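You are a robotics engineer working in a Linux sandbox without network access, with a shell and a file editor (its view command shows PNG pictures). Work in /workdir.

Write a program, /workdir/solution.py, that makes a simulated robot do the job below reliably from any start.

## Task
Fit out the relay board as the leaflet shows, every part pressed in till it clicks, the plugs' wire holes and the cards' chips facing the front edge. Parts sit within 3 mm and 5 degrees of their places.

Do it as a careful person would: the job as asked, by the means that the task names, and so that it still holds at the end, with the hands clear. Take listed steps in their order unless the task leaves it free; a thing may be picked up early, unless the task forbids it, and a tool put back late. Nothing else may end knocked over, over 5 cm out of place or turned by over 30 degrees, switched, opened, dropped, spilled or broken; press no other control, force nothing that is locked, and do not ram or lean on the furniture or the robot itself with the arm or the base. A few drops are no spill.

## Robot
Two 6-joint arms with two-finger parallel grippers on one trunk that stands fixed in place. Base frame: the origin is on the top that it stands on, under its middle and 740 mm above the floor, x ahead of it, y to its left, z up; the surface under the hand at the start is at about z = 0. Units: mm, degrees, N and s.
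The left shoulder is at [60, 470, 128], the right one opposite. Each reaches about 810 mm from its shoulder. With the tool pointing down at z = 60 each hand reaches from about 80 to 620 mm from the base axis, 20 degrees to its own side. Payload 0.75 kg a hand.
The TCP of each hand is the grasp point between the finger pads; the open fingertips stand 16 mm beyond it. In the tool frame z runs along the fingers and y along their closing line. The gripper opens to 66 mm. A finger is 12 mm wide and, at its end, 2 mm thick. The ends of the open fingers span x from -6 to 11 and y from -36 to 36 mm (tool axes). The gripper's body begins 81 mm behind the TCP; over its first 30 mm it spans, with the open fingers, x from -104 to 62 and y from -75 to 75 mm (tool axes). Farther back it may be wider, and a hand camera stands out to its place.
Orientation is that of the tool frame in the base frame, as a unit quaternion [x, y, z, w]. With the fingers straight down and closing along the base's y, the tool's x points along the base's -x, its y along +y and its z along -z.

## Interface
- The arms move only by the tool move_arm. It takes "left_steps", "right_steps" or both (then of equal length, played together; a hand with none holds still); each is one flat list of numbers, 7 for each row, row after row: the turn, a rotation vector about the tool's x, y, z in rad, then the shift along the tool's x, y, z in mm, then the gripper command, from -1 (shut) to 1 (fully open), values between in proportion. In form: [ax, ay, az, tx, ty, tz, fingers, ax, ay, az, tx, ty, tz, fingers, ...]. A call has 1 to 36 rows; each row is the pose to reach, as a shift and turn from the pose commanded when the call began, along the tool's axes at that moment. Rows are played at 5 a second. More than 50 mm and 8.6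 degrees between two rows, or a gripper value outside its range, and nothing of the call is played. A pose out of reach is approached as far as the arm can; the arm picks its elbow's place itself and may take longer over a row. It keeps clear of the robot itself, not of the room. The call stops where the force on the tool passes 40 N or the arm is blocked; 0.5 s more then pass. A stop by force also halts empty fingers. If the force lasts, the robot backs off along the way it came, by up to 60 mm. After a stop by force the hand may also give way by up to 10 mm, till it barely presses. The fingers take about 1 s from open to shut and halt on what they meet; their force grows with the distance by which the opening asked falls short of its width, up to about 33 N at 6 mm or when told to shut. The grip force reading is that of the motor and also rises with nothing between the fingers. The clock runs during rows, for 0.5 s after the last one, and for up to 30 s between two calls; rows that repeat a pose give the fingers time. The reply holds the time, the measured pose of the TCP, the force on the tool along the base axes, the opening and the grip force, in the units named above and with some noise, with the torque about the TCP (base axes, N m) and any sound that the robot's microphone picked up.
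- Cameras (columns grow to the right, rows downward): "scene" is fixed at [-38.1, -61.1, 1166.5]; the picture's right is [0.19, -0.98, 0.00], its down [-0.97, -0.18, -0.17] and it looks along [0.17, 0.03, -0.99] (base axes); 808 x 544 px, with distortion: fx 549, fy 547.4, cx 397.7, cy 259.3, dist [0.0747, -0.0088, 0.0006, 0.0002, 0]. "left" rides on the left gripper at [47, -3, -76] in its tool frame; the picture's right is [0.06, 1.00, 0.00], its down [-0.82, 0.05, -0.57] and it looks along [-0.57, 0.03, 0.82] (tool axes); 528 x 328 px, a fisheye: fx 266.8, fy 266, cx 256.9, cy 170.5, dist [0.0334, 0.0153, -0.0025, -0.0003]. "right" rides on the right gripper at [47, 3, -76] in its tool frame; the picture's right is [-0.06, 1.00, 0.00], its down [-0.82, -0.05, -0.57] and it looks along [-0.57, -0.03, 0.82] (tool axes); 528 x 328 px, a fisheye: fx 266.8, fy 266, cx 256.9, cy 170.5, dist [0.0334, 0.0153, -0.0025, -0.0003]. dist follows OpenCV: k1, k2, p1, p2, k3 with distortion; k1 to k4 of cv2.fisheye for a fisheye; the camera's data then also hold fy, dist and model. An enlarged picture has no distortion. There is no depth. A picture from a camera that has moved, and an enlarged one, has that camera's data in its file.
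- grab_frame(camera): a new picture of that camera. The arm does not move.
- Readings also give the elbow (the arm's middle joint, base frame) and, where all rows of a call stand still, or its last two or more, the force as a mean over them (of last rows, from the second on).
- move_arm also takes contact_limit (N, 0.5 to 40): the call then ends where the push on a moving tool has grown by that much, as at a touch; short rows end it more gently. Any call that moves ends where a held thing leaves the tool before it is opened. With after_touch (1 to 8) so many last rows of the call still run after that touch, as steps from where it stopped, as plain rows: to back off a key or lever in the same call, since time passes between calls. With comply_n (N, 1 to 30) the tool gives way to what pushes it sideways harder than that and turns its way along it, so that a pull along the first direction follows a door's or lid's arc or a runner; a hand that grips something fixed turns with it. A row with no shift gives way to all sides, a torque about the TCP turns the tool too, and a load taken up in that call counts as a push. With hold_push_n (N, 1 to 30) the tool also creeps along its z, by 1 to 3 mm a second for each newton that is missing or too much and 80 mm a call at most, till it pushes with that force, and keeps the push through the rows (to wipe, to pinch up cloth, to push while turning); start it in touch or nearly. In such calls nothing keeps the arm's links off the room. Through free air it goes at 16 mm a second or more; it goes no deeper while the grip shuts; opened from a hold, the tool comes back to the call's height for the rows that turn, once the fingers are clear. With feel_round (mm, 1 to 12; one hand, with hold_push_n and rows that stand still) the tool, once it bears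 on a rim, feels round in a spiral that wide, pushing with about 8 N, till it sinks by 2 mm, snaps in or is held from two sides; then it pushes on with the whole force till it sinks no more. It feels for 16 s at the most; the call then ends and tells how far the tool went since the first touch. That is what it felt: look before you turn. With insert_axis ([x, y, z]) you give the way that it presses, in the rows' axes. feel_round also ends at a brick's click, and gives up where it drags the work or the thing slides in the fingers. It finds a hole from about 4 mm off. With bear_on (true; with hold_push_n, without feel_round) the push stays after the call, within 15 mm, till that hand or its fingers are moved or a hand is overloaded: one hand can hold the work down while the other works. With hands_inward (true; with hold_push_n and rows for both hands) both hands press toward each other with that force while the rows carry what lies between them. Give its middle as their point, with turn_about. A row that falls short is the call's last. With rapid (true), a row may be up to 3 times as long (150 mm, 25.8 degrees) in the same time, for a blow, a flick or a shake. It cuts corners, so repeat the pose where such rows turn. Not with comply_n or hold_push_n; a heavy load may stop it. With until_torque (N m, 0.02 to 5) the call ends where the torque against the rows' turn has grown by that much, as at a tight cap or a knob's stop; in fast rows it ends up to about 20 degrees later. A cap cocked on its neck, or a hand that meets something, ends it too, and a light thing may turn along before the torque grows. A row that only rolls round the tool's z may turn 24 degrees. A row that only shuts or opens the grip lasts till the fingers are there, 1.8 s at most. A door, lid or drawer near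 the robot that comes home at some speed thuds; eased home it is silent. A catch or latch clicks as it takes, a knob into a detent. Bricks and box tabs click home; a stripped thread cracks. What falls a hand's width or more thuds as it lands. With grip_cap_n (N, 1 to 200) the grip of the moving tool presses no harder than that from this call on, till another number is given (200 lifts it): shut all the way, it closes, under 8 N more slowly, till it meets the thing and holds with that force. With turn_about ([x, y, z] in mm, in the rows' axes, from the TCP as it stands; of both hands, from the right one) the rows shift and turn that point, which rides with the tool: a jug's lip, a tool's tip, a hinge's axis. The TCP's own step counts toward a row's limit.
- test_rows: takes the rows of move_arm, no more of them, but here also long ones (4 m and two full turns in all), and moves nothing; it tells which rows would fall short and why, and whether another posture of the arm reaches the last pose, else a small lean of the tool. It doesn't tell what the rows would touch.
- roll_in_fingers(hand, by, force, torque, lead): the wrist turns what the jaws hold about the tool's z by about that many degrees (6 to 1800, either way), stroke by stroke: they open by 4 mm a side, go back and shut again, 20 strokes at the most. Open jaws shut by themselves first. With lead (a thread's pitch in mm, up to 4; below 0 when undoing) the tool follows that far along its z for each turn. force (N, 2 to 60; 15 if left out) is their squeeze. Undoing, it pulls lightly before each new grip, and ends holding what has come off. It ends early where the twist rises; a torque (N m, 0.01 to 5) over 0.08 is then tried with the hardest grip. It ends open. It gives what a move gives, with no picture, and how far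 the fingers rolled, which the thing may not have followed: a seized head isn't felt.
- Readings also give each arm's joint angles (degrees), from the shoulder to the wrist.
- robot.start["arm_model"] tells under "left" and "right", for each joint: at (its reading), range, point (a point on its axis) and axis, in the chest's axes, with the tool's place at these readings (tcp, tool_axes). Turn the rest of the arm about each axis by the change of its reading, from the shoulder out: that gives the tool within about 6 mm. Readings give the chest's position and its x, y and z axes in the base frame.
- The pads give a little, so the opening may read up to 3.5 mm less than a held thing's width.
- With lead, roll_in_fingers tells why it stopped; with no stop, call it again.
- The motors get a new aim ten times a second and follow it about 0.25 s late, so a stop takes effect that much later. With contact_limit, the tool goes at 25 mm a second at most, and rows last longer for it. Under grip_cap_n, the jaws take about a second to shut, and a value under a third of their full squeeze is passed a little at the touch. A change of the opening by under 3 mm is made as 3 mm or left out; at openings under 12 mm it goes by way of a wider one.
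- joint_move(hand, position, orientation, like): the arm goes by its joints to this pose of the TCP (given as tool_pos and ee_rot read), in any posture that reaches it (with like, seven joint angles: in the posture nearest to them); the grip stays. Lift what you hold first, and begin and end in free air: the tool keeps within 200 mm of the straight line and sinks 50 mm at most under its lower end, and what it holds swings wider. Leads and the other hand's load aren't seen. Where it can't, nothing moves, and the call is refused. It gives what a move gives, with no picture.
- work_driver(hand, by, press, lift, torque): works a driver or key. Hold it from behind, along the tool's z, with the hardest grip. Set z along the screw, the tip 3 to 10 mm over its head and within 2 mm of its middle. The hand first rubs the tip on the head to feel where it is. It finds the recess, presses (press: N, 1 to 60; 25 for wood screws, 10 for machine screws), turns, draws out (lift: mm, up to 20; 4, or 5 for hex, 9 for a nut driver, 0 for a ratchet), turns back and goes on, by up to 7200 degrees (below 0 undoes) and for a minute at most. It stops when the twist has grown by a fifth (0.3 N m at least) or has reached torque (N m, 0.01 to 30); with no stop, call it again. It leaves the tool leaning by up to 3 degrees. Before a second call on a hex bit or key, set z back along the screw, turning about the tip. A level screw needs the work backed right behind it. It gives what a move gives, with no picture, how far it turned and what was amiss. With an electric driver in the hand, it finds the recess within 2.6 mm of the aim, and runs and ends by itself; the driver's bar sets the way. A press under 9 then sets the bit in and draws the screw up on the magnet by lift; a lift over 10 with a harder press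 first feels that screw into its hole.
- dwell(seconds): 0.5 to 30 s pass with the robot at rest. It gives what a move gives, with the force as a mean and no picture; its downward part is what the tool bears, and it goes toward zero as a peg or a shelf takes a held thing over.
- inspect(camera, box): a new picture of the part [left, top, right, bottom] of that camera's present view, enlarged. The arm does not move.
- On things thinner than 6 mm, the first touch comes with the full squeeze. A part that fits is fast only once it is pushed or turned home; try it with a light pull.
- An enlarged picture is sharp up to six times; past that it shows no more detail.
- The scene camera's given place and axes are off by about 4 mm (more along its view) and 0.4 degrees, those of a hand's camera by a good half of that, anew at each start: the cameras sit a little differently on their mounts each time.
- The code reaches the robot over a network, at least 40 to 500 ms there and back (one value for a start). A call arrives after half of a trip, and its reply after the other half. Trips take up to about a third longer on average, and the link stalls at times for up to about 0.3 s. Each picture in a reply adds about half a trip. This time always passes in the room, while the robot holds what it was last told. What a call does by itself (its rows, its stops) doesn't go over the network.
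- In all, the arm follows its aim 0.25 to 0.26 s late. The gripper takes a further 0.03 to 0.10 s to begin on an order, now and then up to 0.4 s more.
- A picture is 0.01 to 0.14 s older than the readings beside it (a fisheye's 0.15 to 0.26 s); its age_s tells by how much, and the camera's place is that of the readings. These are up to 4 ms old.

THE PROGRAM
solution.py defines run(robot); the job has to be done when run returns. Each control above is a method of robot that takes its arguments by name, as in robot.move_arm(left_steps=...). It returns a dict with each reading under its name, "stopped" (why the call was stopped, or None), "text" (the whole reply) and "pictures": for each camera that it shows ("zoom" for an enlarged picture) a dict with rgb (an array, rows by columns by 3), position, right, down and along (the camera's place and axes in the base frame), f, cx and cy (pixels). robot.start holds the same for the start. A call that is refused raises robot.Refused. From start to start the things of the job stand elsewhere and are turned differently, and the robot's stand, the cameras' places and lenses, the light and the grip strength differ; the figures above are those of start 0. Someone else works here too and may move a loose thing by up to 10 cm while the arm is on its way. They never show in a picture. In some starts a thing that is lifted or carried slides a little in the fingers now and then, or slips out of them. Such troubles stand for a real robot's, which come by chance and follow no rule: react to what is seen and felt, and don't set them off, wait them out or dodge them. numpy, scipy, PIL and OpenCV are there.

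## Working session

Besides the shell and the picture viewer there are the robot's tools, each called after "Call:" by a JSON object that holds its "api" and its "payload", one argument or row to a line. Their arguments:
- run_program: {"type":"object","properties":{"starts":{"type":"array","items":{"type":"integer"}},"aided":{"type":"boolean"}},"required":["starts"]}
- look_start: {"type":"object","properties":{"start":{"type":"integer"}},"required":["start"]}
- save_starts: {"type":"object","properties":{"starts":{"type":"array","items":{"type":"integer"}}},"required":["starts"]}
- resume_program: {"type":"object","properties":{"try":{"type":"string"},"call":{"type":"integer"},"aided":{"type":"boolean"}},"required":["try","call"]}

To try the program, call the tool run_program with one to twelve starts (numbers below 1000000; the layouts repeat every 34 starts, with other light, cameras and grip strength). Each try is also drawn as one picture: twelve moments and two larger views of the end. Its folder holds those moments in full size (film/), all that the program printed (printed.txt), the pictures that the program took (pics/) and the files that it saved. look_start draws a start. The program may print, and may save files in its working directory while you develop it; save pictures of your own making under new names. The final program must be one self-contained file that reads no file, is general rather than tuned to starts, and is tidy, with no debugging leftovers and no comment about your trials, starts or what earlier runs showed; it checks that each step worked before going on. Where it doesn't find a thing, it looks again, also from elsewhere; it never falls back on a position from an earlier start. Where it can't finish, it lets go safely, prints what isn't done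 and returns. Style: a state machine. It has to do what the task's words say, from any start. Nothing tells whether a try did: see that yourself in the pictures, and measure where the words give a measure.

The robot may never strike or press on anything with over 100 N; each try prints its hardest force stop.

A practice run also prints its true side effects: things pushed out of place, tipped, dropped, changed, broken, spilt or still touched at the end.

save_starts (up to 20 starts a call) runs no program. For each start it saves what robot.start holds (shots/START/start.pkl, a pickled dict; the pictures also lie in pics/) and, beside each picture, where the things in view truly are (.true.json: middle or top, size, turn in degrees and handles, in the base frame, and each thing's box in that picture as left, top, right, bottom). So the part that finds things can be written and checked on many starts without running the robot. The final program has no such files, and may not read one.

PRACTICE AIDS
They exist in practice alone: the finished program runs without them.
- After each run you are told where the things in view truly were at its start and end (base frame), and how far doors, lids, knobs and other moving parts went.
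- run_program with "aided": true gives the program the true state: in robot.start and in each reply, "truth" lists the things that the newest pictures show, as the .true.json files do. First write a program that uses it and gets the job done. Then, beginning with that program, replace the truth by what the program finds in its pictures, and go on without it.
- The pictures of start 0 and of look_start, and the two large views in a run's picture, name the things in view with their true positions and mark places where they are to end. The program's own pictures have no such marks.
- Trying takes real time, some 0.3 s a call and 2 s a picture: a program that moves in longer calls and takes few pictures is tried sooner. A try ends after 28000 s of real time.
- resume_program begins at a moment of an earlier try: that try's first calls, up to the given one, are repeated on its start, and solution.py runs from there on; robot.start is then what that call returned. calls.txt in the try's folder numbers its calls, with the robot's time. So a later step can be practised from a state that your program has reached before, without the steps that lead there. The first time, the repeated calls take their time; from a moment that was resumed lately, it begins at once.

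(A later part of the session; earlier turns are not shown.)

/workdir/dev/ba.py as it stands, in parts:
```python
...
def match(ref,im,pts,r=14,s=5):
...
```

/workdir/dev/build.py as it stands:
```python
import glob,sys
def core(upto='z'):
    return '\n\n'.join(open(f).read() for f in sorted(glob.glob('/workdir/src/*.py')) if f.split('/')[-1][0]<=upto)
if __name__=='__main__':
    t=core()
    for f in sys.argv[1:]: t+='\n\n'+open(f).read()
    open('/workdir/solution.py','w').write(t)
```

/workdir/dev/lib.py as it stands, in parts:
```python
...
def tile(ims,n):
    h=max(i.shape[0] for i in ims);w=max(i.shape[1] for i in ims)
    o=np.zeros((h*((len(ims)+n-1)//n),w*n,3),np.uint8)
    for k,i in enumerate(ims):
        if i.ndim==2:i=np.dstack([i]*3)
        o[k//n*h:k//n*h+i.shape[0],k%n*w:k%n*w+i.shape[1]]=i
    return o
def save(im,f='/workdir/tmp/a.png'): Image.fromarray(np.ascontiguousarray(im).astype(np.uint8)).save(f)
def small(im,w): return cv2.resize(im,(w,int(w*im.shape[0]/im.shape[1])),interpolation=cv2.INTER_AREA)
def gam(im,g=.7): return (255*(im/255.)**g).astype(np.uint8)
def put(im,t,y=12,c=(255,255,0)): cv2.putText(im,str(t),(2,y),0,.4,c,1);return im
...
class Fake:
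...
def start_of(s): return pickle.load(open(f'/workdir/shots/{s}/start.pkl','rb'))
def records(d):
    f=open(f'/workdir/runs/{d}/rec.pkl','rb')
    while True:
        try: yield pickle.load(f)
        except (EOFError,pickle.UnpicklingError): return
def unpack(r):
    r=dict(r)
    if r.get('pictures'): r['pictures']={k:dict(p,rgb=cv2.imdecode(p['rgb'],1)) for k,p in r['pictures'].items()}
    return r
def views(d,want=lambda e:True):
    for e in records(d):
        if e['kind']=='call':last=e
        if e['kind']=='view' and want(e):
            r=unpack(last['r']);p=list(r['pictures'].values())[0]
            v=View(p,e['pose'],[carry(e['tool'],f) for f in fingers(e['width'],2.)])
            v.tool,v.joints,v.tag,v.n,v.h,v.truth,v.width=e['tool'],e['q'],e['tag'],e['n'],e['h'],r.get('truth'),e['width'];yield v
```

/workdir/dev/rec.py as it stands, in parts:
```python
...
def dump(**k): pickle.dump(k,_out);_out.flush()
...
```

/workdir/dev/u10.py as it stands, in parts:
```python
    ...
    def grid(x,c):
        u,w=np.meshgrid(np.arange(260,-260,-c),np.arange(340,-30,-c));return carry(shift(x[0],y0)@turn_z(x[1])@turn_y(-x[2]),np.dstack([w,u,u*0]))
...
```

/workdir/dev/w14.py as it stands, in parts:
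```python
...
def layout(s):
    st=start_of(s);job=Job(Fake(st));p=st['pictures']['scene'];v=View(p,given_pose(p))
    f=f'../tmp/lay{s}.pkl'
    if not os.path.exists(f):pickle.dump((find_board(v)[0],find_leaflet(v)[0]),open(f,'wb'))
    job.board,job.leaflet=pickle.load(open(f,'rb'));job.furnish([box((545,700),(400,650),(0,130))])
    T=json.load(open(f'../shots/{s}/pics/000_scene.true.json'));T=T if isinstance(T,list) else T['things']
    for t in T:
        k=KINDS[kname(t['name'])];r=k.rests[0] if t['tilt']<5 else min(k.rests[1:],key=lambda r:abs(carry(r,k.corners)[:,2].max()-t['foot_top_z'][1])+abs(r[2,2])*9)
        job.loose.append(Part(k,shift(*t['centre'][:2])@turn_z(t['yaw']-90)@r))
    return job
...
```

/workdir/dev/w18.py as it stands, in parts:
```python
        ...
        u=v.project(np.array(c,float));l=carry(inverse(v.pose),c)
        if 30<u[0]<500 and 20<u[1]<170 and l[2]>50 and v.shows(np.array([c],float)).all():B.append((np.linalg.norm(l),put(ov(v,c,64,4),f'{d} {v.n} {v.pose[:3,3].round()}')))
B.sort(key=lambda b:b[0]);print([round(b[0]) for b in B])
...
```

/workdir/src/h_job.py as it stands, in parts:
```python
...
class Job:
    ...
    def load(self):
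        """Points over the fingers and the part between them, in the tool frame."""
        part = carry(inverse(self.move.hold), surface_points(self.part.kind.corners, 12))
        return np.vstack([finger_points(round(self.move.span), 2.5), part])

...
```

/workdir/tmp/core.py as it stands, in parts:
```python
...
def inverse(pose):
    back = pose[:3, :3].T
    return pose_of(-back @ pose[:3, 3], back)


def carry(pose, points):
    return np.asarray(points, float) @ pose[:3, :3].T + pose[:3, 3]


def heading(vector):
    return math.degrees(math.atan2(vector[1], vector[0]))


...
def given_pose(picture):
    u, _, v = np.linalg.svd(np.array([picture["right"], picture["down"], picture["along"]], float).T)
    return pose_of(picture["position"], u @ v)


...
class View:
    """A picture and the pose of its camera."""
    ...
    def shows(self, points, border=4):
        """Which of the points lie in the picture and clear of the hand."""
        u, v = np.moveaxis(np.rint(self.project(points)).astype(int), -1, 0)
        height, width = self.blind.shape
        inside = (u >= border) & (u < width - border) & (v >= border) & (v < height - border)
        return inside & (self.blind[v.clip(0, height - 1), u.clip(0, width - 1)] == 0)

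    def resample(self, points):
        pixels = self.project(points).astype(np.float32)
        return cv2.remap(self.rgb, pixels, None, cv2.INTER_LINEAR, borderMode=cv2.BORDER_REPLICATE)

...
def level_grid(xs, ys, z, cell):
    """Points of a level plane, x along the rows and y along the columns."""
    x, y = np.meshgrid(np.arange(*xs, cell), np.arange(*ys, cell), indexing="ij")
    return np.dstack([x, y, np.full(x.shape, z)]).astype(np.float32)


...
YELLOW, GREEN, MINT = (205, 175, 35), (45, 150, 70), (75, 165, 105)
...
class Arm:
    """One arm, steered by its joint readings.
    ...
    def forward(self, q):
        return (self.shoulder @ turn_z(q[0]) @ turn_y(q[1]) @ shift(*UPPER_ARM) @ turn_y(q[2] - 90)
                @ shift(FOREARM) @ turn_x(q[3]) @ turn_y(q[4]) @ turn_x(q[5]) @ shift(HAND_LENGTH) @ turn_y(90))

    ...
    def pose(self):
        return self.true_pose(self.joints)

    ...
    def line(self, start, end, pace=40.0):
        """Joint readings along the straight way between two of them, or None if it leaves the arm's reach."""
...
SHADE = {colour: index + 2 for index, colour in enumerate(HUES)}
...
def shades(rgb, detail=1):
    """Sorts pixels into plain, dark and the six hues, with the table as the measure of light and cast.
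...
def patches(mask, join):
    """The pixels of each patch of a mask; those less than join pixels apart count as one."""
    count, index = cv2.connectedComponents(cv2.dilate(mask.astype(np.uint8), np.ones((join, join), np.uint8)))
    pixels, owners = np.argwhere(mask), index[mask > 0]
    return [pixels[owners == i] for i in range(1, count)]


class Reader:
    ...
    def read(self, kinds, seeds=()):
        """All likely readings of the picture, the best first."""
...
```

```bash
cd /workdir/runs; sed 's/np.float64//g' 009_start5/log.txt | awk '/STATE insert/{f=1} /STATE press/{f=0} f' | grep "  home" | cut -c1-170 | head -42; python - <<'E'
import re
L=open('009_start5/log.txt').read().split('\n');cur=[];name=''
for l in L:
    if ' PLAN ' in l:name=' '.join(l.split()[3:7])+l[l.index('tilt'):]
    if '] press' in l:
        m=re.match(r'.*press (\S+) \[(.*?)\] \[(.*?)\] (\S+)',l);o=list(map(float,m[2].split()));F=eval(m[3]);cur.append((float(m[1]),o,F))
    elif 'snap' in l:cur.append('snap')
    elif cur and 'STATE' in l:
        P=[c for c in cur if c!='snap']
        print(name,f'xy {P[0][1][0]:.1f},{P[0][1][1]:.1f} > {P[-1][1][0]:.1f},{P[-1][1][1]:.1f}|',' '.join('*' if c=='snap' else f'{c[0]:.0f}:{c[1][2]:.1f}/{c[2][2]:.0f}' for c in cur[-9:]));cur=[]
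E
```

```text
[224 419]   home [ 0.99 -0.88  4.  ] [ 0.01  0.47 -1.63  0.06  1.27  0.02] [ 0.88 -0.36  1.   -0.68 -1.    1.  ]
[225 420]   home [-0.28 -0.23 -2.24] [ 0.    0.13  0.18 -0.1  -0.24 -0.  ] [ 1.    1.   -1.   -0.68  1.    1.  ]
[226 422]   home [-0.13 -0.38  0.15] [ 0.02 -0.16  0.27 -0.13 -0.29  0.01] [-1.    1.   -1.   -0.68  1.    1.  ]
[227 423]   home [-0.42 -0.01  0.26] [-0.01 -0.19  0.3  -0.07 -0.2  -0.02] [-1.    1.   -1.   -0.68  1.    1.  ]
[228 425]   home [ 0.53 -1.16 -0.35] [ 0.02 -0.03  0.13 -0.1  -0.43  0.13] [-1.   -1.    1.   -0.68  1.    1.  ]
[229 426]   home [ 0.12 -0.16 -0.14] [ 0.04  0.16 -0.27 -0.1   0.19  0.01] [-1.   -1.    1.   -0.68 -1.    1.  ]
[260 482]   home [ 2.35 -0.11  3.87] [ 0.11 -0.08 -0.58  0.2   0.3   0.04] [-1.    0.44  1.   -0.95 -1.    1.  ]
[261 484]   home [-1.38  1.06 -3.2 ] [-0.18  0.54 -0.4   0.31  0.66 -0.02] [ 1.   -1.   -1.   -0.95 -1.    1.  ]
[262 485]   home [-0.16  0.88 -3.07] [-0.14  0.52 -0.39  0.43  0.44  0.02] [-1.    1.   -1.   -0.95  1.    1.  ]
[263 487]   home [-0.52 -2.93  2.84] [-0.15 -0.27 -0.05 -0.15 -0.38 -0.06] [-1.  1. -1.  1.  1.  1.]
[264 488]   home [-0.02  0.15  0.87] [ 0.07 -0.97  1.64 -0.15 -1.36 -0.12] [-1.  1. -1.  1.  1.  1.]
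[265 490]   home [-0.33 -1.09 -0.35] [ 0.03  0.89 -1.59 -0.3   1.22 -0.04] [-1. -1.  1.  1. -1.  1.]
[266 491]   home [ 0.42 -1.34 -1.34] [ 0.07  0.9  -1.41 -0.27  0.87 -0.22] [-1.  1. -1.  1.  1.  1.]
[301 553]   home [ 0.04 -2.51  6.02] [-0.11  0.03 -1.21 -0.08  0.77  0.08] [ 0.9   0.25  1.   -1.   -1.    1.  ]
[302 554]   home [ 3.04  1.2  -2.07] [ 0.28  0.12  0.19  0.11 -0.42 -0.03] [-1.    0.25 -1.   -1.    1.    1.  ]
[303 556]   home [2.05 0.78 0.32] [ 0.17  0.01 -0.07  0.11 -0.06 -0.16] [ 1.  1.  1. -1. -1.  1.]
[304 557]   home [-0.25  1.12  0.4 ] [ 0.02 -0.1   0.1   0.05  0.19 -0.08] [ 1.  1. -1. -1. -1.  1.]
[305 559]   home [-1.14  0.73 -5.48] [-0.11  0.57 -0.01  0.12  0.14 -0.2 ] [ 1. -1.  1. -1. -1.  1.]
[306 560]   home [ 0.91 -0.29 -1.78] [-0.    0.43 -0.46  0.15  0.15 -0.12] [-1.  1.  1. -1. -1.  1.]
[307 562]   home [ 0.96 -0.34  1.2 ] [ 0.01  0.09 -0.39  0.11  0.17 -0.11] [ 1.  1. -1. -1. -1.  1.]
[362 649]   home [-0.88  0.2  -2.54] [-0.12 -0.15  0.75  0.12 -0.65 -0.  ] [ 0.9  1.   1.  -1.  -1.   1. ]
[363 650]   home [ -1.46   1.97 -10.13] [-0.08  0.7   0.42  0.19 -0.09  0.02] [-1. -1.  1. -1. -1.  1.]
[364 652]   home [ 0.48 -0.78 -1.74] [-0.07  0.16  0.04  0.14 -0.34  0.12] [-1.  1.  1. -1. -1.  1.]
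[365 653]   home [-0.44  0.51 -1.55] [-0.04  0.1   0.06  0.09  0.07  0.18] [-1.  1. -1. -1. -1.  1.]
[366 655]   home [-0.14 -0.75  2.03] [-0.06 -0.06 -0.25  0.05  0.17  0.17] [-1.  1.  1. -1. -1.  1.]
[367 656]   home [-0.33  0.08 -0.96] [-0.02  0.24 -0.3   0.03  0.32 -0.26] [-1. -1. -1. -1. -1.  1.]
[368 658]   home [ 0.64 -0.83  3.33] [-0.01  0.11 -0.83  0.09  0.64 -0.15] [-1.  1.  1. -1. -1.  1.]
[404 716]   home [-0.18  0.25 -0.66] [ 0.07 -0.03  0.19 -0.07 -0.28 -0.21] [-1.    1.    1.    1.   -1.   -0.32]
[405 717]   home [-2.94 -1.57 -0.9 ] [ 0.04 -0.2   0.53  0.21  0.11 -0.22] [ 1.    1.   -1.    1.   -1.   -0.32]
[406 719]   home [0.57 2.14 3.92] [ 0.05 -0.07 -0.68  0.18  0.54 -0.18] [ 1.   -1.    1.    1.   -1.   -0.32]
[407 720]   home [1.05 1.73 0.5 ] [ 0.01 -0.   -0.1   0.09 -0.35  0.02] [ 1.   -1.   -1.    1.    1.   -0.32]
[408 722]   home [ 0.34 -0.07 -1.16] [-0.08  0.02  0.21  0.1  -0.36  0.04] [ 1.    1.   -1.    1.    1.   -0.32]
[409 723]   home [-0.21 -0.46 -0.96] [-0.11 -0.07  0.31  0.19 -0.3   0.21] [-1.    1.   -1.    1.    1.   -0.32]
[410 724]   home [0.8  0.19 1.32] [-0.1  -0.18  0.04  0.09 -0.15  0.26] [-1.    1.    1.    1.    1.   -0.32]
[437 767]   home [ 0.67 -0.28  0.39] [-0.06 -0.11  0.1  -0.04 -0.16  0.04] [ 0.58  1.    1.    1.   -1.   -0.67]
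[438 768]   home [-2.85 -1.79  0.58] [ 0.11 -0.17  0.18 -0.02  0.63 -0.12] [-1.    1.   -1.    1.   -1.   -0.67]
[439 770]   home [2.35 2.31 0.88] [ 0.13  0.25 -0.6  -0.32 -0.05 -0.  ] [ 1.   -1.    1.    1.    1.   -0.67]
[440 771]   home [ 0.48 -0.19 -2.08] [ 0.04  0.18  0.13 -0.21 -0.31 -0.15] [ 1.    1.   -1.    1.    1.   -0.67]
[441 773]   home [-0.63  1.4  -1.09] [ 0.31  0.12  0.02 -0.3  -0.23  0.16] [-1.    1.   -1.    1.    1.   -0.67]
[442 774]   home [-0.78  1.24  0.99] [ 0.31 -0.19  0.1  -0.31 -0.17  0.17] [ 1.    1.   -1.    1.    1.   -0.67]
[443 776]   home [-0.64 -0.29 -0.19] [ 0.17 -0.18  0.33 -0.3  -0.25  0.25] [ 1.   -1.   -1.    1.    1.   -0.67]
[476 827]   home [-0.18 -0.05  0.75] [ 0.   -0.23  0.29 -0.05 -0.23 -0.19] [ 0.51  1.    1.   -1.   -1.    1.  ]
Q1 heat sink lefttilt [0, 0] 30.0 xy -0.9,1.3 > -0.9,1.9| 19:22.8/1 12:22.5/12 8:22.3/15
Q1 heat sink lefttilt [0, 0] 30.0 xy -1.1,-0.8 > -2.8,-0.5| 19:20.5/6 12:19.8/17 8:19.8/18 4:19.6/21 0:19.5/22 -2:19.0/26 -4:19.0/28
Q1 heat sink lefttilt [0, 0] 30.0 xy -0.9,-1.8 > -1.0,-1.5| 8:7.9/2 4:4.5/2 0:0.2/2 -2:0.1/2 -4:-0.1/5 -6:-0.1/9 -8:-0.2/13 -10:-0.3/14 -12:-0.3/15
Q2 heat sink lefttilt [16, 16] 24.0 xy -0.2,0.9 > -0.5,1.9| 8:12.6/3 4:8.7/3 0:6.5/9 -2:6.3/10 -4:4.8/9 -6:2.7/10 -8:2.4/10 -10:-1.8/8 -12:-2.0/11
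DC-DC converter right Truetilt [0, 0] 50.8 xy 2.0,0.4 > 2.0,0.4| 4:5.5/6 0:5.3/13
DC-DC converter right Truetilt [0, 0] 50.8 xy 1.6,-0.1 > 1.2,-0.2| 4:4.9/6 0:4.7/12 -2:2.6/13 -4:2.6/16 -6:2.6/18 -8:2.5/20 -10:2.5/23 * -12:1.4/24
K2 orange relay lefttilt [8, 8] 21.5 xy 0.2,1.1 > 0.5,0.5| 5:3.9/2 2:2.8/2 0:1.9/4 -2:1.7/8 -4:1.7/9 -6:1.6/10 -8:1.6/11 -10:1.5/13 -12:1.5/12
K3 orange relay lefttilt [24, 24] 21.5 xy 0.7,0.5 > 0.5,0.1| 5:5.9/6 2:5.9/10 0:5.9/10 -2:5.8/14 -4:5.8/15 -6:5.7/16 -8:5.7/18 -10:5.7/19 -12:5.6/20
K3 orange relay righttilt [24, 24] 28.1 xy 0.9,1.0 > 1.3,0.7| 5:7.7/5 2:7.2/12 0:7.2/14
K3 orange relay righttilt [0, 0] 28.1 xy 0.3,0.4 > 0.5,-0.4| 2:2.2/7 0:2.0/13 -2:2.0/14 -4:1.8/17 -6:1.7/19 -8:1.7/22 -10:1.6/22 * -12:0.8/25
K1 blue relay lefttilt [0, 0] 28.1 xy 1.7,-1.6 > 2.5,-3.1| 5:8.3/7 2:8.2/12 0:8.1/12 -2:8.1/14
K1 blue relay lefttilt [0, 0] 28.1 xy 0.7,-1.9 > 1.3,-2.8| 5:8.2/12 2:8.0/13
K1 blue relay lefttilt [0, 0] 28.1 xy 0.0,0.6 > 0.5,0.5| 5:5.6/6 2:5.4/12 0:5.4/14 -2:5.3/16 -4:5.3/17 -6:5.2/18 -8:5.2/21 -10:5.0/21 -12:5.0/25
K1 blue relay lefttilt [0, 0] 28.1 xy 0.8,-0.7 > 1.0,0.1| 5:7.5/4 2:6.5/9 0:6.4/13 -2:6.4/15 -4:6.2/18 -6:6.2/18 -8:6.1/19 -10:6.0/21 -12:6.0/22
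K1 blue relay lefttilt [0, 0] 28.1 xy -0.5,1.2 > 0.3,0.5| 5:5.8/3 2:1.7/2 0:1.5/4 -2:1.4/8 -4:1.3/9 -6:1.3/12 -8:1.0/17 -10:1.0/18 -12:0.9/21
K4 blue relay righttilt [0, 0] 28.1 xy 0.5,0.1 > 0.5,-0.2| 2:2.5/5 0:2.3/11 -2:2.3/13 -4:2.2/15 -6:2.1/20 -8:2.1/20 * -10:1.0/24 -12:1.0/26
CONTROL control card righttilt [0, 0] 47.8 xy -0.3,-0.2 > 0.7,-0.0| 2:2.4/3 0:2.1/4 -2:1.9/9 * -4:1.0/12 -6:0.9/18 -8:0.7/20 -10:0.7/22 -12:0.6/27
NETWORK network card righttilt [0, 0] 47.8 xy 0.7,0.4 > 0.8,-0.5| 5:6.5/3 2:6.2/13 0:6.1/16 -2:6.0/20 -4:6.0/24 * -6:0.9/19 -8:0.9/25 -10:0.8/28
F1 pink fuse lefttilt [0, 0] 16.1 xy 0.2,1.2 > 0.0,0.7| 2:6.6/8 0:6.3/13 -2:5.3/12 * -4:0.8/10 -6:-0.1/11 -8:-0.3/13 -10:-0.4/17 -12:-0.5/19
F2 green fuse lefttilt [0, 0] 16.1 xy 0.9,0.1 > 0.1,0.7| 2:5.3/10 0:4.2/12 -2:3.8/13 -4:3.4/14 * -6:-0.1/9 -8:-0.4/12 -10:-0.7/16 -12:-0.7/18
F3 red fuse lefttilt [16, 16] 13.1 xy -0.7,-0.1 > -0.5,-0.2| 6:9.4/8 2:8.5/12
F3 red fuse lefttilt [16, 16] 13.1 xy 2.6,-0.6 > 2.9,-1.6| 6:9.1/6 2:9.2/8
F3 red fuse righttilt [16, 16] 16.1 xy 0.5,-0.3 > 0.5,-0.2| 2:7.2/11 0:5.2/14 -2:4.8/14 * -4:0.7/12 -6:0.5/16 -8:0.4/18 -10:0.3/22 -12:0.1/26
F4 yellow fuse righttilt [0, 0] 16.1 xy 0.5,-0.4 > 0.7,-0.5| 2:7.3/11 0:5.6/12 -2:4.4/16 * -4:0.4/11 -6:0.2/15 -8:-0.0/20 -10:-0.1/24 -12:-0.1/26
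X1 three-way plug righttilt [0, 0] 22.56 xy 0.6,-1.3 > 0.5,0.1| 2:6.0/9 0:5.0/11 -2:4.6/13 -4:4.0/15 -6:3.6/17 -8:3.4/18 * -10:0.2/17 -12:0.1/19
X2 five-way plug righttilt [0, 0] 37.800000000000004 xy 0.3,1.3 > 0.5,1.1| 5:7.5/10 2:6.6/14
X2 five-way plug lefttilt [0, 0] 37.800000000000004 xy 1.4,-0.5 > 1.5,-0.6| 5:6.8/2 2:6.5/10
X2 five-way plug lefttilt [0, 0] 37.800000000000004 xy 0.3,-0.5 > -0.8,0.0| 5:6.1/4 2:5.7/8 0:5.3/7 -2:5.2/12 -4:5.2/15 -6:5.1/16 -8:5.0/19 -10:4.9/19 -12:4.8/23
X2 five-way plug lefttilt [0, 0] 37.800000000000004 xy -0.2,-0.4 > -1.0,-0.0| 5:5.8/7 2:5.2/14 0:5.1/15 -2:5.0/17 -4:4.9/16 -6:4.8/20 -8:4.8/22 -10:4.7/23 -12:4.5/25
X2 five-way plug lefttilt [0, 0] 37.800000000000004 xy 0.3,0.3 > 0.2,-0.2| 5:6.8/5 2:5.5/12 0:5.3/14 -2:5.3/15 -4:5.2/18 -6:5.0/19 -8:5.0/18 -10:4.9/21 -12:4.9/25
X2 five-way plug lefttilt [0, 0] 37.800000000000004 xy 0.5,0.6 > 0.1,0.1| 5:6.0/2 2:5.4/7 0:5.1/10 -2:5.1/8 -4:5.1/13 -6:4.9/17 -8:4.8/18 -10:4.9/20 -12:4.9/22
X2 five-way plug lefttilt [0, 0] 37.800000000000004 xy 0.3,-1.1 > 0.3,-0.6| 5:7.1/6 2:6.5/13 0:6.4/13 -2:6.2/15 -4:6.2/17 -6:6.1/18 -8:6.0/20 -10:5.7/22 -12:5.6/23
X2 five-way plug lefttilt [0, 0] 37.800000000000004 xy 0.1,-0.2 > 0.0,-0.4| 5:6.4/3 2:6.2/11 0:6.2/11 -2:6.1/15 -4:6.0/17 -6:5.9/19 -8:5.4/20 -10:5.3/21 -12:5.2/24
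X2 five-way plug lefttilt [0, 0] 37.800000000000004 xy 0.6,-0.8 > 0.3,-0.3| 5:7.0/2 2:6.2/12 0:6.2/11 -2:6.0/14 -4:5.9/16 -6:5.8/15 -8:5.8/20 -10:5.7/21 -12:5.6/22
X2 five-way plug lefttilt [0, 0] 37.800000000000004 xy -0.9,-0.4 > -0.1,-0.1| 5:6.3/2 2:5.9/10 0:5.8/13 -2:5.7/14 -4:5.7/16 -6:5.6/18 -8:5.5/19 -10:5.4/20 -12:5.0/23
X2 five-way plug lefttilt [0, 0] 37.800000000000004 xy 1.2,-0.0 > 1.2,-1.0| 5:6.0/3 2:6.0/12 0:6.0/15 -2:6.0/15 -4:6.0/16 -6:6.0/19 -8:6.0/20 -10:6.0/22 -12:5.8/25
X2 five-way plug lefttilt [0, 0] 37.800000000000004 xy 0.1,-2.5 > 0.1,-2.5| 5:7.2/9
X3 two-way plug righttilt [0, 0] 14.94 xy -0.3,0.6 > -0.3,0.2| 5:6.8/7 2:6.2/16 0:6.1/16 -2:6.0/19 -4:5.9/23 -6:5.8/27
X3 two-way plug righttilt [0, 0] 14.94 xy 0.2,0.4 > 0.4,0.4| 5:6.3/5 2:6.2/11 0:6.2/14 -2:6.1/18 -4:6.1/21 -6:6.0/26 -8:5.8/30 -10:5.7/32
```

```bash
cd /workdir/dev; cat > y1.py <<'E'
from lib import *
import matplotlib;matplotlib.use('Agg');import matplotlib.pyplot as plt
R=[e for e in records('009_start5') if e['kind']=='play'];pickle.dump(R,open('../tmp/plays5.pkl','wb'))
fig,ax=plt.subplots(4,3,figsize=(13,11))
for hi,h in enumerate(('left','right')):
    P=[e for e in R if e['h']==h]
    D=[]
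    for a,b in zip(P,P[1:]):
        if len(b['path'])==4 and np.ptp(b['path'],axis=0).max()==0 and abs(b['F'][2])<7 and b['pose'][0,3]>220 and b['pose'][0,3]<400 and -230<b['pose'][1,3]<30: D.append((b['q']-a['q'],b['cmd']-b['q'],b['cmd']-a['cmd'],b['q']))
    D=np.array(D)
    for j in range(6):
        A=ax[hi*2+j//3,j%3];A.scatter(D[:,0,j],D[:,1,j],c=D[:,3,1],s=10);A.set_title(f'{h} {j}: cmd-q vs dq');A.grid()
plt.tight_layout();plt.savefig('../tmp/a.png',dpi=80)
E
python y1.py
```

```text
Traceback (most recent call last):
  File "/workdir/dev/y1.py", line 2, in <module>
    import matplotlib;matplotlib.use('Agg');import matplotlib.pyplot as plt
    ^^^^^^^^^^^^^^^^^
ModuleNotFoundError: No module named 'matplotlib'
```

View /workdir/tmp/a.png

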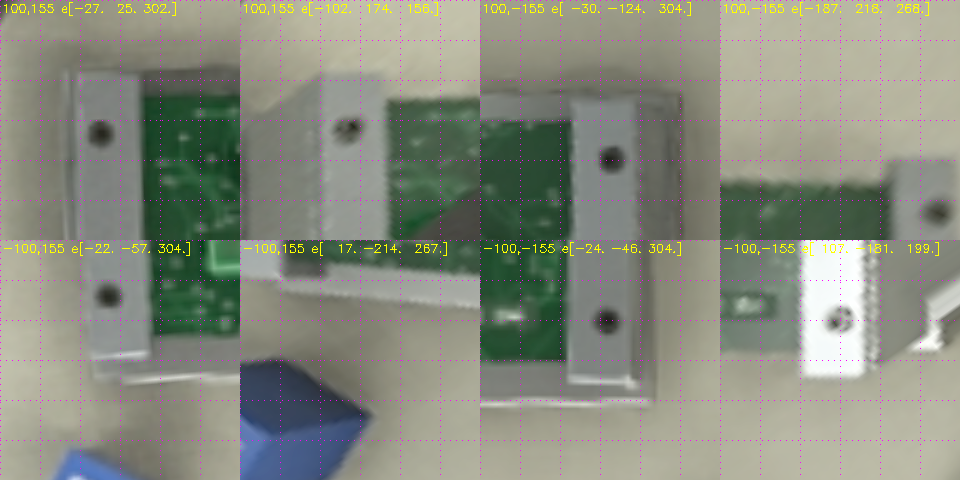

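```bash
cd /workdir/dev; cat >> lib.py <<'E'
def plot(series,title='',size=(330,240),xl=None,yl=None,line=False):
    W,H=size;im=np.full((H,W,3),255,np.uint8);X=np.concatenate([s[0] for s in series]);Y=np.concatenate([s[1] for s in series])
    xl=xl or (X.min()-1e-6,X.max()+1e-6);yl=yl or (Y.min()-1e-6,Y.max()+1e-6)
    f=lambda x,y:(int(30+(x-xl[0])/(xl[1]-xl[0])*(W-35)),int(H-15-(y-yl[0])/(yl[1]-yl[0])*(H-30)))
    for lim,ax in((xl,0),(yl,1)):
        st=10**math.floor(math.log10((lim[1]-lim[0])/2));st*=1 if (lim[1]-lim[0])/st<8 else 2 if (lim[1]-lim[0])/st<14 else 5
        for t in np.arange(math.ceil(lim[0]/st),lim[1]/st)*st:
            a,b=(f(t,yl[0]),f(t,yl[1])) if ax==0 else (f(xl[0],t),f(xl[1],t));cv2.line(im,a,b,(120,)*3 if abs(t)<1e-9 else (220,)*3)
            cv2.putText(im,f'{t:.4g}',(a[0]-8,H-3) if ax==0 else (0,a[1]+3),0,.33,(0,0,0))
    for (x,y),c in zip(series,[(200,0,0),(0,0,220),(0,150,0),(200,120,0),(150,0,150),(0,150,150)]*5):
        P=[f(a,b) for a,b in zip(x,y)]
        if line:cv2.polylines(im,[np.array(P,np.int32)],False,c)
        for p in P:cv2.circle(im,p,1 if line else 2,c,-1)
    cv2.putText(im,title,(35,11),0,.42,(0,0,0));return im
E
cat > y1.py <<'E'
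from lib import *
R=[e for e in records('009_start5') if e['kind']=='play'];pickle.dump(R,open('../tmp/plays5.pkl','wb'))
S=[]
for hi,h in enumerate(('left','right')):
    P=[e for e in R if e['h']==h]
    D=[]
    for a,b in zip(P,P[1:]):
        if len(b['path'])==4 and np.ptp(b['path'],axis=0).max()==0 and abs(b['F'][2])<7 and b['pose'][0,3]>220 and b['pose'][0,3]<400 and -230<b['pose'][1,3]<30: D.append((b['q']-a['q'],b['cmd']-b['q'],b['cmd']-a['cmd'],b['q']))
    S.append(np.array(D))
save(tile([plot([(D[:,0,j],D[:,1,j]) for D in S],f'joint {j}: cmd-q vs dq',(380,300)) for j in range(6)],3))
E
python y1.py
```

```text
(no output)
```

View /workdir/tmp/a.png

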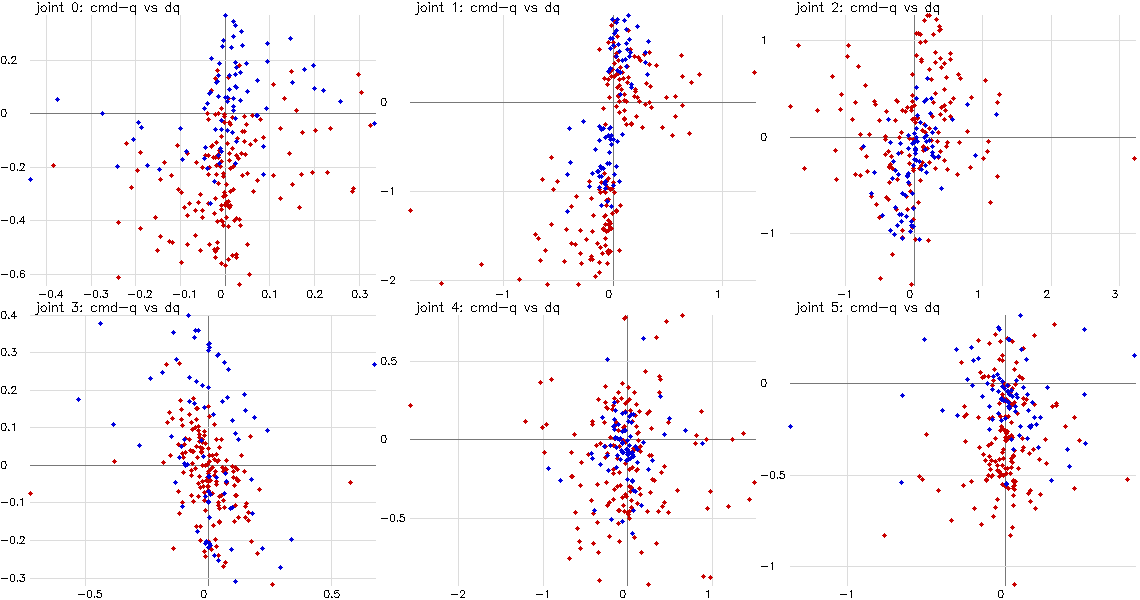

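```bash
cd /workdir/dev; cat > y2.py <<'E'
from lib import *
R=pickle.load(open('../tmp/plays5.pkl','rb'))
for lo,hi in ((258,268),(360,370),(402,411)):
    P=[e for e in R if lo<=e['n']<=hi];q0=P[-1]['q']
    for e in P: print(e['n'],len(e['path']),'cmd',e['cmd']-q0,'q',e['q']-q0,'e',(e['cmd']-e['q'])[:5],'sag',e['lags'][:3,0],'fr',e['lags'][:3,1])
    print(q0)
for e in records('009_start5'):
    if e['kind']=='call' and e['n']==262:print(e['r']['text']);print(e['k']);break
E
python y2.py | sed 's/  */ /g'
```

```text
259 7 cmd [-0.26 -1.59 -1.94 -0.15 2.44 0.16] q [-0.21 0.39 -3.53 0.29 3.35 0.04] e [-0.05 -1.98 1.59 -0.44 -0.92] sag [-0.08 -0.79 0.54] fr [0.12 0.84 0.32]
260 8 cmd [-0.14 -1.04 1.25 -0.39 -0.42 0.31] q [-0.19 -0.37 0.29 -0.35 0.18 0.17] e [ 0.05 -0.67 0.97 -0.04 -0.6 ] sag [ 0.05 -0.91 1.02] fr [0.12 0.87 0.53]
261 4 cmd [ 0.26 -2.65 0.15 -0.47 -0.46 0.3 ] q [ 0.11 -0.99 0.1 -0.45 -0.18 0.22] e [ 0.15 -1.66 0.04 -0.02 -0.28] sag [ 0.14 -0.92 0.57] fr [0.11 0.87 0.47]
262 4 cmd [ 0.07 -0.36 -0.23 -0.52 0.48 0.31] q [ 0.07 -0.98 0.09 -0.58 0.04 0.18] e [ 0. 0.62 -0.32 0.06 0.44] sag [ 0.09 -0.7 0.54] fr [0.07 0.79 0.49]
263 4 cmd [-0.07 0.12 -0.53 -0.05 0.89 0.31] q [ 0.08 -0.19 -0.25 0. 0.86 0.27] e [-0.15 0.31 -0.29 -0.05 0.03] sag [ 0.08 -0.44 0.29] fr [0.07 0.96 0.55]
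264 4 cmd [-0.25 0.17 -1. 0.01 0.96 0.32] q [-0.14 0.52 -1.94 0. 1.84 0.33] e [-0.11 -0.35 0.94 0.01 -0.88] sag [-0.03 -0.61 0.27] fr [0.09 0.92 0.55]
265 4 cmd [-0.26 -2.55 1.06 0.01 -0.52 0.33] q [-0.11 -1.34 1.29 0.15 -0.74 0.25] e [-0.15 -1.21 -0.23 -0.14 0.22] sag [-0.02 -1.05 0.96] fr [0.09 0.84 0.43]
266 4 cmd [-0.34 -0.5 0.07 0.06 0.27 0.32] q [-0.14 -1.35 1.12 0.12 -0.39 0.43] e [-0.2 0.85 -1.04 -0.06 0.66] sag [-0.05 -0.57 0.39] fr [0.1 0.56 0.08]
267 4 cmd [-0.37 0.27 -0.81 0.06 1.03 0.35] q [-0.22 -0.05 -0.48 0.16 0.99 0.41] e [-0.15 0.33 -0.33 -0.11 0.04] sag [-0.09 -0.09 -0.22] fr [0.1 0.78 0.35]
268 5 cmd [-0.17 0.07 1.16 -0.33 -1.13 -0.29] q [0. 0. 0. 0. 0. 0.] e [-0.17 0.07 1.16 -0.33 -1.13] sag [-0.06 -0.36 -0.05] fr [0.1 0.72 0.32]
[-54.23 45.96 46.68 -3.7 86.39 121.96]
361 7 cmd [ 0.19 -0.38 -1.68 0.24 2.61 -0.76] q [ 0.1 0.24 -1.78 0.43 2.54 -0.8 ] e [ 0.08 -0.61 0.1 -0.19 0.07] sag [ 0.09 -0.83 0.52] fr [0.09 0.87 0.35]
362 8 cmd [ 0.08 -0.61 -0.41 0.02 0.81 -0.33] q [ 0.11 0.1 -1.3 0.09 1.5 -0.44] e [-0.04 -0.71 0.89 -0.07 -0.69] sag [ 0.01 -1.3 0.03] fr [0.08 0.84 0.11]
363 4 cmd [-0.08 -2.75 0.24 0.01 0.24 -0.33] q [ 0.08 -0.75 -0.97 0.02 0.94 -0.46] e [-0.16 -1.99 1.21 -0.01 -0.7 ] sag [-0.04 -1.41 0.6 ] fr [0.08 0.83 0.19]
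364 4 cmd [-0.09 -0.59 0.53 -0.01 0.26 -0.34] q [ 0.06 -0.21 -0.59 0.07 1.19 -0.56] e [-0.15 -0.38 1.11 -0.08 -0.93] sag [-0.06 -1.07 0.9 ] fr [0.09 0.6 0.23]
365 4 cmd [-0.09 -0.27 -0.23 0. 0.31 -0.35] q [ 0.03 -0.15 -0.6 0.12 0.78 -0.62] e [-0.12 -0.12 0.37 -0.12 -0.47] sag [-0.06 -0.97 0.88] fr [0.09 0.64 0.23]
366 4 cmd [-0.1 -0.24 0.58 0.01 0.23 -0.37] q [ 0.06 0.01 -0.29 0.16 0.68 -0.61] e [-0.15 -0.25 0.88 -0.15 -0.45] sag [-0.04 -0.81 0.73] fr [0.09 0.68 0.34]
367 4 cmd [-0.14 -1.98 -0.05 0.02 0.21 -0.36] q [ 0.01 -0.29 -0.25 0.18 0.53 -0.18] e [-0.16 -1.7 0.2 -0.16 -0.32] sag [-0.06 -0.86 0.61] fr [0.09 0.67 0.29]
368 4 cmd [-0.16 -0.41 0.64 0.02 0.18 -0.25] q [-0. -0.16 0.29 0.12 0.2 -0.29] e [-0.16 -0.25 0.36 -0.09 -0.02] sag [-0.06 -0.79 0.54] fr [0.09 0.62 0.32]
369 4 cmd [ 0.05 -0.32 -0.47 0.01 0.86 -0.27] q [-0.03 -0.25 -0.49 0.16 1.19 -0.25] e [ 0.09 -0.07 0.02 -0.15 -0.33] sag [-0.07 -0.81 0.23] fr [0.1 0.61 0.19]
370 5 cmd [ 0.04 0.12 0.83 -0.04 -0.63 -0.17] q [0. 0. 0. 0. 0. 0.] e [ 0.04 0.12 0.83 -0.04 -0.63] sag [-0.03 -0.71 0.22] fr [0.12 0.63 0.19]
[ -53.15 42.73 53.98 -15.78 66.31 -143.24]
403 7 cmd [-0.31 -0.5 -0.81 0.14 1.57 0.24] q [-0.21 -0.76 -1.43 0.32 2.18 0.44] e [-0.11 0.27 0.62 -0.18 -0.61] sag [-0.13 -0.01 -0.26] fr [0.06 0.58 0.41]
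404 8 cmd [-0.24 0.19 0.94 0.02 -1.04 0.16] q [-0.19 -0.07 0.15 0.26 -0.17 0.4 ] e [-0.05 0.26 0.79 -0.24 -0.87] sag [-0.06 -0.25 0.06] fr [0.06 0.56 0.54]
405 4 cmd [-0.11 0.3 -0.25 0.03 -1. 0.32] q [-0.16 0.1 -0.19 -0.02 -0.55 0.42] e [ 0.05 0.2 -0.05 0.05 -0.45] sag [-0. -0.28 0.2 ] fr [0.05 0.56 0.56]
406 4 cmd [ 0.02 -0.99 1.25 -0.02 -1.07 0.33] q [-0.17 -0.03 1.01 0.01 -0.99 0.37] e [ 0.19 -0.96 0.24 -0.03 -0.09] sag [-0. -0.33 0.38] fr [0.05 0.55 0.46]
407 4 cmd [ 0.12 -1.07 0.07 -0.02 -0.12 0.29] q [-0.13 -0.1 0.44 0.1 -0.09 0.17] e [ 0.26 -0.97 -0.37 -0.11 -0.02] sag [ 0.09 -0.4 0.02] fr [0.07 0.61 0.3 ]
408 4 cmd [ 0.16 0.25 -0.3 0. -0.09 0.13] q [-0.04 -0.12 0.13 0.08 -0.09 0.16] e [ 0.2 0.37 -0.43 -0.08 -0.01] sag [ 0.15 -0.41 -0.04] fr [0.09 0.61 0.32]
409 4 cmd [-0.03 0.42 -0.37 -0. -0.09 0.12] q [-0.02 -0.04 0.03 -0. -0.15 -0.02] e [-0.02 0.46 -0.4 0. 0.06] sag [ 0.12 -0.3 -0.09] fr [0.08 0.67 0.33]
410 4 cmd [-0.05 0.48 0.34 -0.02 -0.1 -0.02] q [-0.02 0.08 0.3 0.09 -0.3 -0.07] e [-0.02 0.4 0.04 -0.11 0.19] sag [ 0.09 -0.22 -0.08] fr [0.1 0.69 0.33]
411 4 cmd [-0.1 -0.92 -0.25 -0. -0.13 -0.06] q [0. 0. 0. 0. 0. 0.] e [-0.1 -0.92 -0.25 -0. -0.13] sag [ 0.08 -0.25 -0.2 ] fr [0.1 0.68 0.26]
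[46.55 27.49 83. 1.62 68.57 47. ]
clock: 485.1
left_tool_pos: [376.1, 7.0, 89.8]
left_ee_rot: [0.999, 0.034, -0.022, 0.034]
left_contact_force: [-0.7, 1.5, 1.1]
left_mean force: [-1.83, 2.59, 1.04]
left_moment: [0.1, -0.04, 0.02]
left_width: 29.1
left_grip_force: 33.1
left_joint angles: [54.2, 44.9, 0.0, 46.9, 4.3, 86.3, -122.2]
left_elbow: [208.9, 264.2, 298.0]
right_tool_pos: [266.2, -475.9, 230.3]
right_ee_rot: [0.008, 1.0, 0.018, 0.014]
right_contact_force: [-0.1, 0.1, 0.0]
right_mean force: [0.0, 0.12, -0.06]
right_moment: [0.0, 0.0, 0.04]
right_width: 65.9
right_grip_force: 0.1
right_joint angles: [-3.7, -30.1, 0.0, 117.7, 2.2, 90.9, -2.8]
right_elbow: [-39.1, -464.1, 418.1]
left joints allow a turn about the tool's z of: [50.0, -290.0]
chest position: [0.1, -0.1, 128.0]
chest axes: [[1.0, 0.0, 0.0], [0.0, 1.0, 0.0], [0.0, 0.0, 1.0]]
{'left_steps': [0.041791265268043845, -0.02736084495602548, 0.0009417665731546712, -2.920269970456502, -3.6793184269040182, 20.38919371064145, -1.0, 0.041791265268043845, -0.02736084495602548, 0.0009417665731546712, -2.920269970456559, -3.67931842690399, 20.38919371064135, -1.0, 0.041791265268043845, -0.02736084495602548, 0.0009417665731546712, -2.920269970456559, -3.67931842690399, 20.38919371064135, -1.0, 0.041791265268043845, -0.02736084495602548, 0.0009417665731546712, -2.920269970456559, -3.67931842690399, 20.38919371064135, -1.0]}
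```

```bash
cd /workdir/dev; cat > y3.py <<'E'
from lib import *
ims=[]
for e in records('009_start0'):
    if e['kind']=='play' and 88<=e['n']<=92:
        a=Arm(Fake(start_of(0)),e['h']);print(e['n'],'goal',a.forward(e['path'][-1])[:3].round(2).tolist(),'\n   at',e['pose'][:3].round(2).tolist(),e['F'])
    if e['kind']=='call' and e['n']>93:break
for v in views('009_start0',lambda e:50<e['n']<72):
    if v.fisheye: ims.append(put(small(gam(v.rgb),400),f'{v.n} {v.pose[:3,3].round()}'))
    if v.n>70:break
save(tile(ims,3))
E
python y3.py
```

```text
88 goal [[-0.94, 0.17, 0.3, 611.5], [0.16, 0.99, -0.04, -519.33], [-0.3, 0.01, -0.95, 102.66]] 
   at [[-0.96, 0.09, 0.25, 603.26], [0.09, 1.0, -0.01, -519.08], [-0.25, 0.01, -0.97, 99.88]] [-11.9, 1.6, -1.1]
90 goal [[-0.62, -0.76, 0.18, 621.47], [-0.74, 0.65, 0.18, -543.39], [-0.26, -0.02, -0.97, 100.19]] 
   at [[-0.56, -0.81, 0.15, 613.86], [-0.78, 0.58, 0.21, -544.29], [-0.26, 0.0, -0.97, 102.38]] [-13.8, 2.7, -2.0]
92 goal [[-0.32, 0.93, 0.16, 626.34], [0.9, 0.36, -0.25, -497.88], [-0.29, 0.06, -0.96, 102.09]] 
   at [[-0.74, -0.66, 0.11, 607.68], [-0.65, 0.75, 0.1, -550.11], [-0.15, 0.01, -0.99, 107.13]] [1.4, -1.5, 2.6]
```

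View /workdir/tmp/a.png

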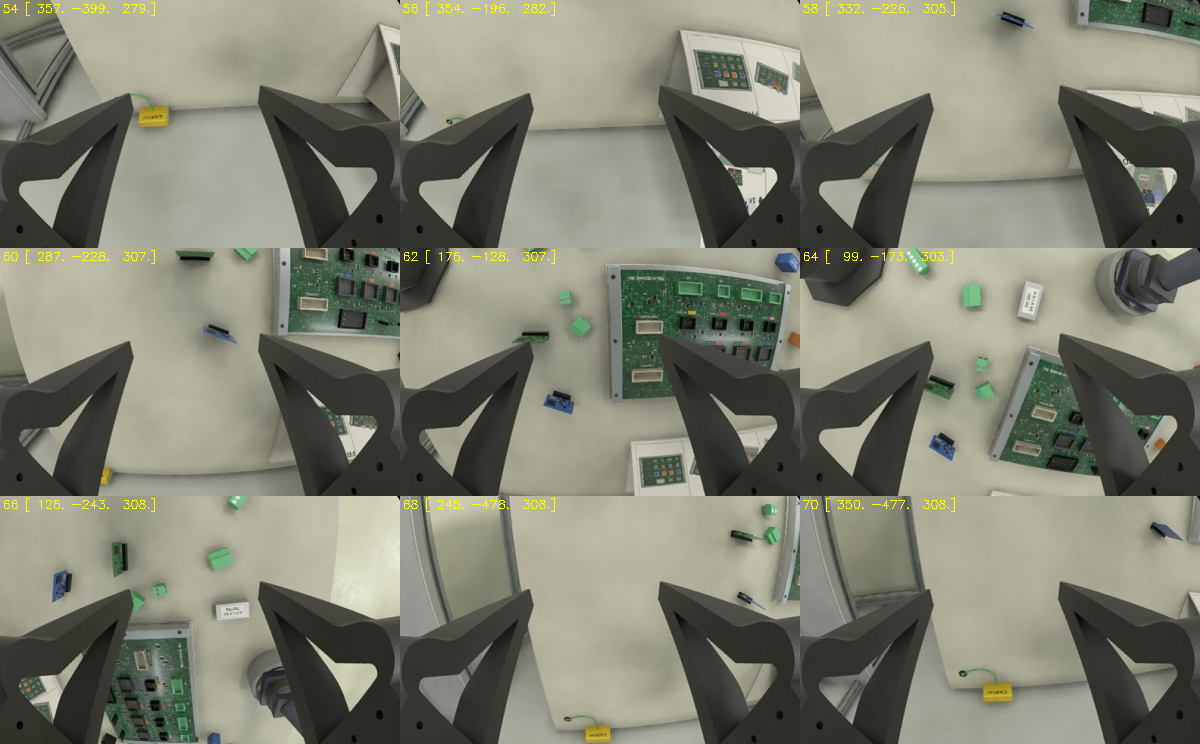

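```bash
cd /workdir/dev; cat > y4.py <<'E'
from lib import *
ims=[];acc=[]
for s in range(34):
    p=start_of(s)['pictures']['scene'];v=View(p,given_pose(p));board,leaf=pickle.load(open(f'../tmp/lay{s}.pkl','rb'))
    g=level_grid((-200,900),(-1000,1000),0,4);im=v.resample(g)*v.shows(g,0)[...,None]
    m=(shades(im)==SHADE[YELLOW])&(g[...,0]>520);P=[c for c in patches(m,3) if 80<len(c)<500]
    e=g[tuple(P[0].T)].mean(0) if P else np.full(3,np.nan)
    T=json.load(open(f'../shots/{s}/pics/000_scene.true.json'));T=T if isinstance(T,list) else T['things'];C=carry(inverse(board),[t['centre'] for t in T])
    acc.append(np.r_[board[:2,3],heading(board[:,0]),carry(inverse(board),leaf[:3,3])[:2],heading(leaf[:,0]),carry(inverse(board),e)[:2],C.min(0)[:2],C.max(0)[:2]])
    if s%3==0 :
        g=carry(board,level_grid((-460,620),(-1100,1100),-24,5.5)).astype(np.float32);ims.append(put((v.resample(g)*v.shows(g,0)[...,None])[::-1,::-1].copy(),s))
acc=np.array(acc);print(acc[:8].round());print(np.nanmin(acc,0).round(),np.nanmax(acc,0).round(),sep='\n')
save(tile(ims,3))
E
python y4.py
```

```text
[[ 255.   51.    0.  213.   84.   -3.  436. -545. -189. -356.  180.  442.]
 [ 306.  -12.    0.  155.   72.    0.  449. -552. -292. -344.  194.  495.]
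 [ 318.   12.    0.  208.   47.   -9.   nan   nan -248. -535.  123.  484.]
 [ 303.  -99.    0.  190.   39.   -3.  439. -546. -225. -474.  154.  509.]
 [ 315.    3.    0.  210.  -28.    3.  443. -549. -282. -390.  169.  414.]
 [ 309. -105.    0.  180.   15.    0.  441. -560. -275. -418.  143.  403.]
 [ 306.    0.    0.  191.   15.   -3.  450. -534. -219. -505.  200.  497.]
 [ 252.  -96.    0.  196.   16.    6.   nan   nan -202. -434.  154.  379.]]
[ 249. -111.    0.  124. -119.   -9.  436. -577. -305. -535.   83.  334.]
[ 321.  105.    0.  213.  126.    9.  468.  865. -165. -339.  209.  521.]
```

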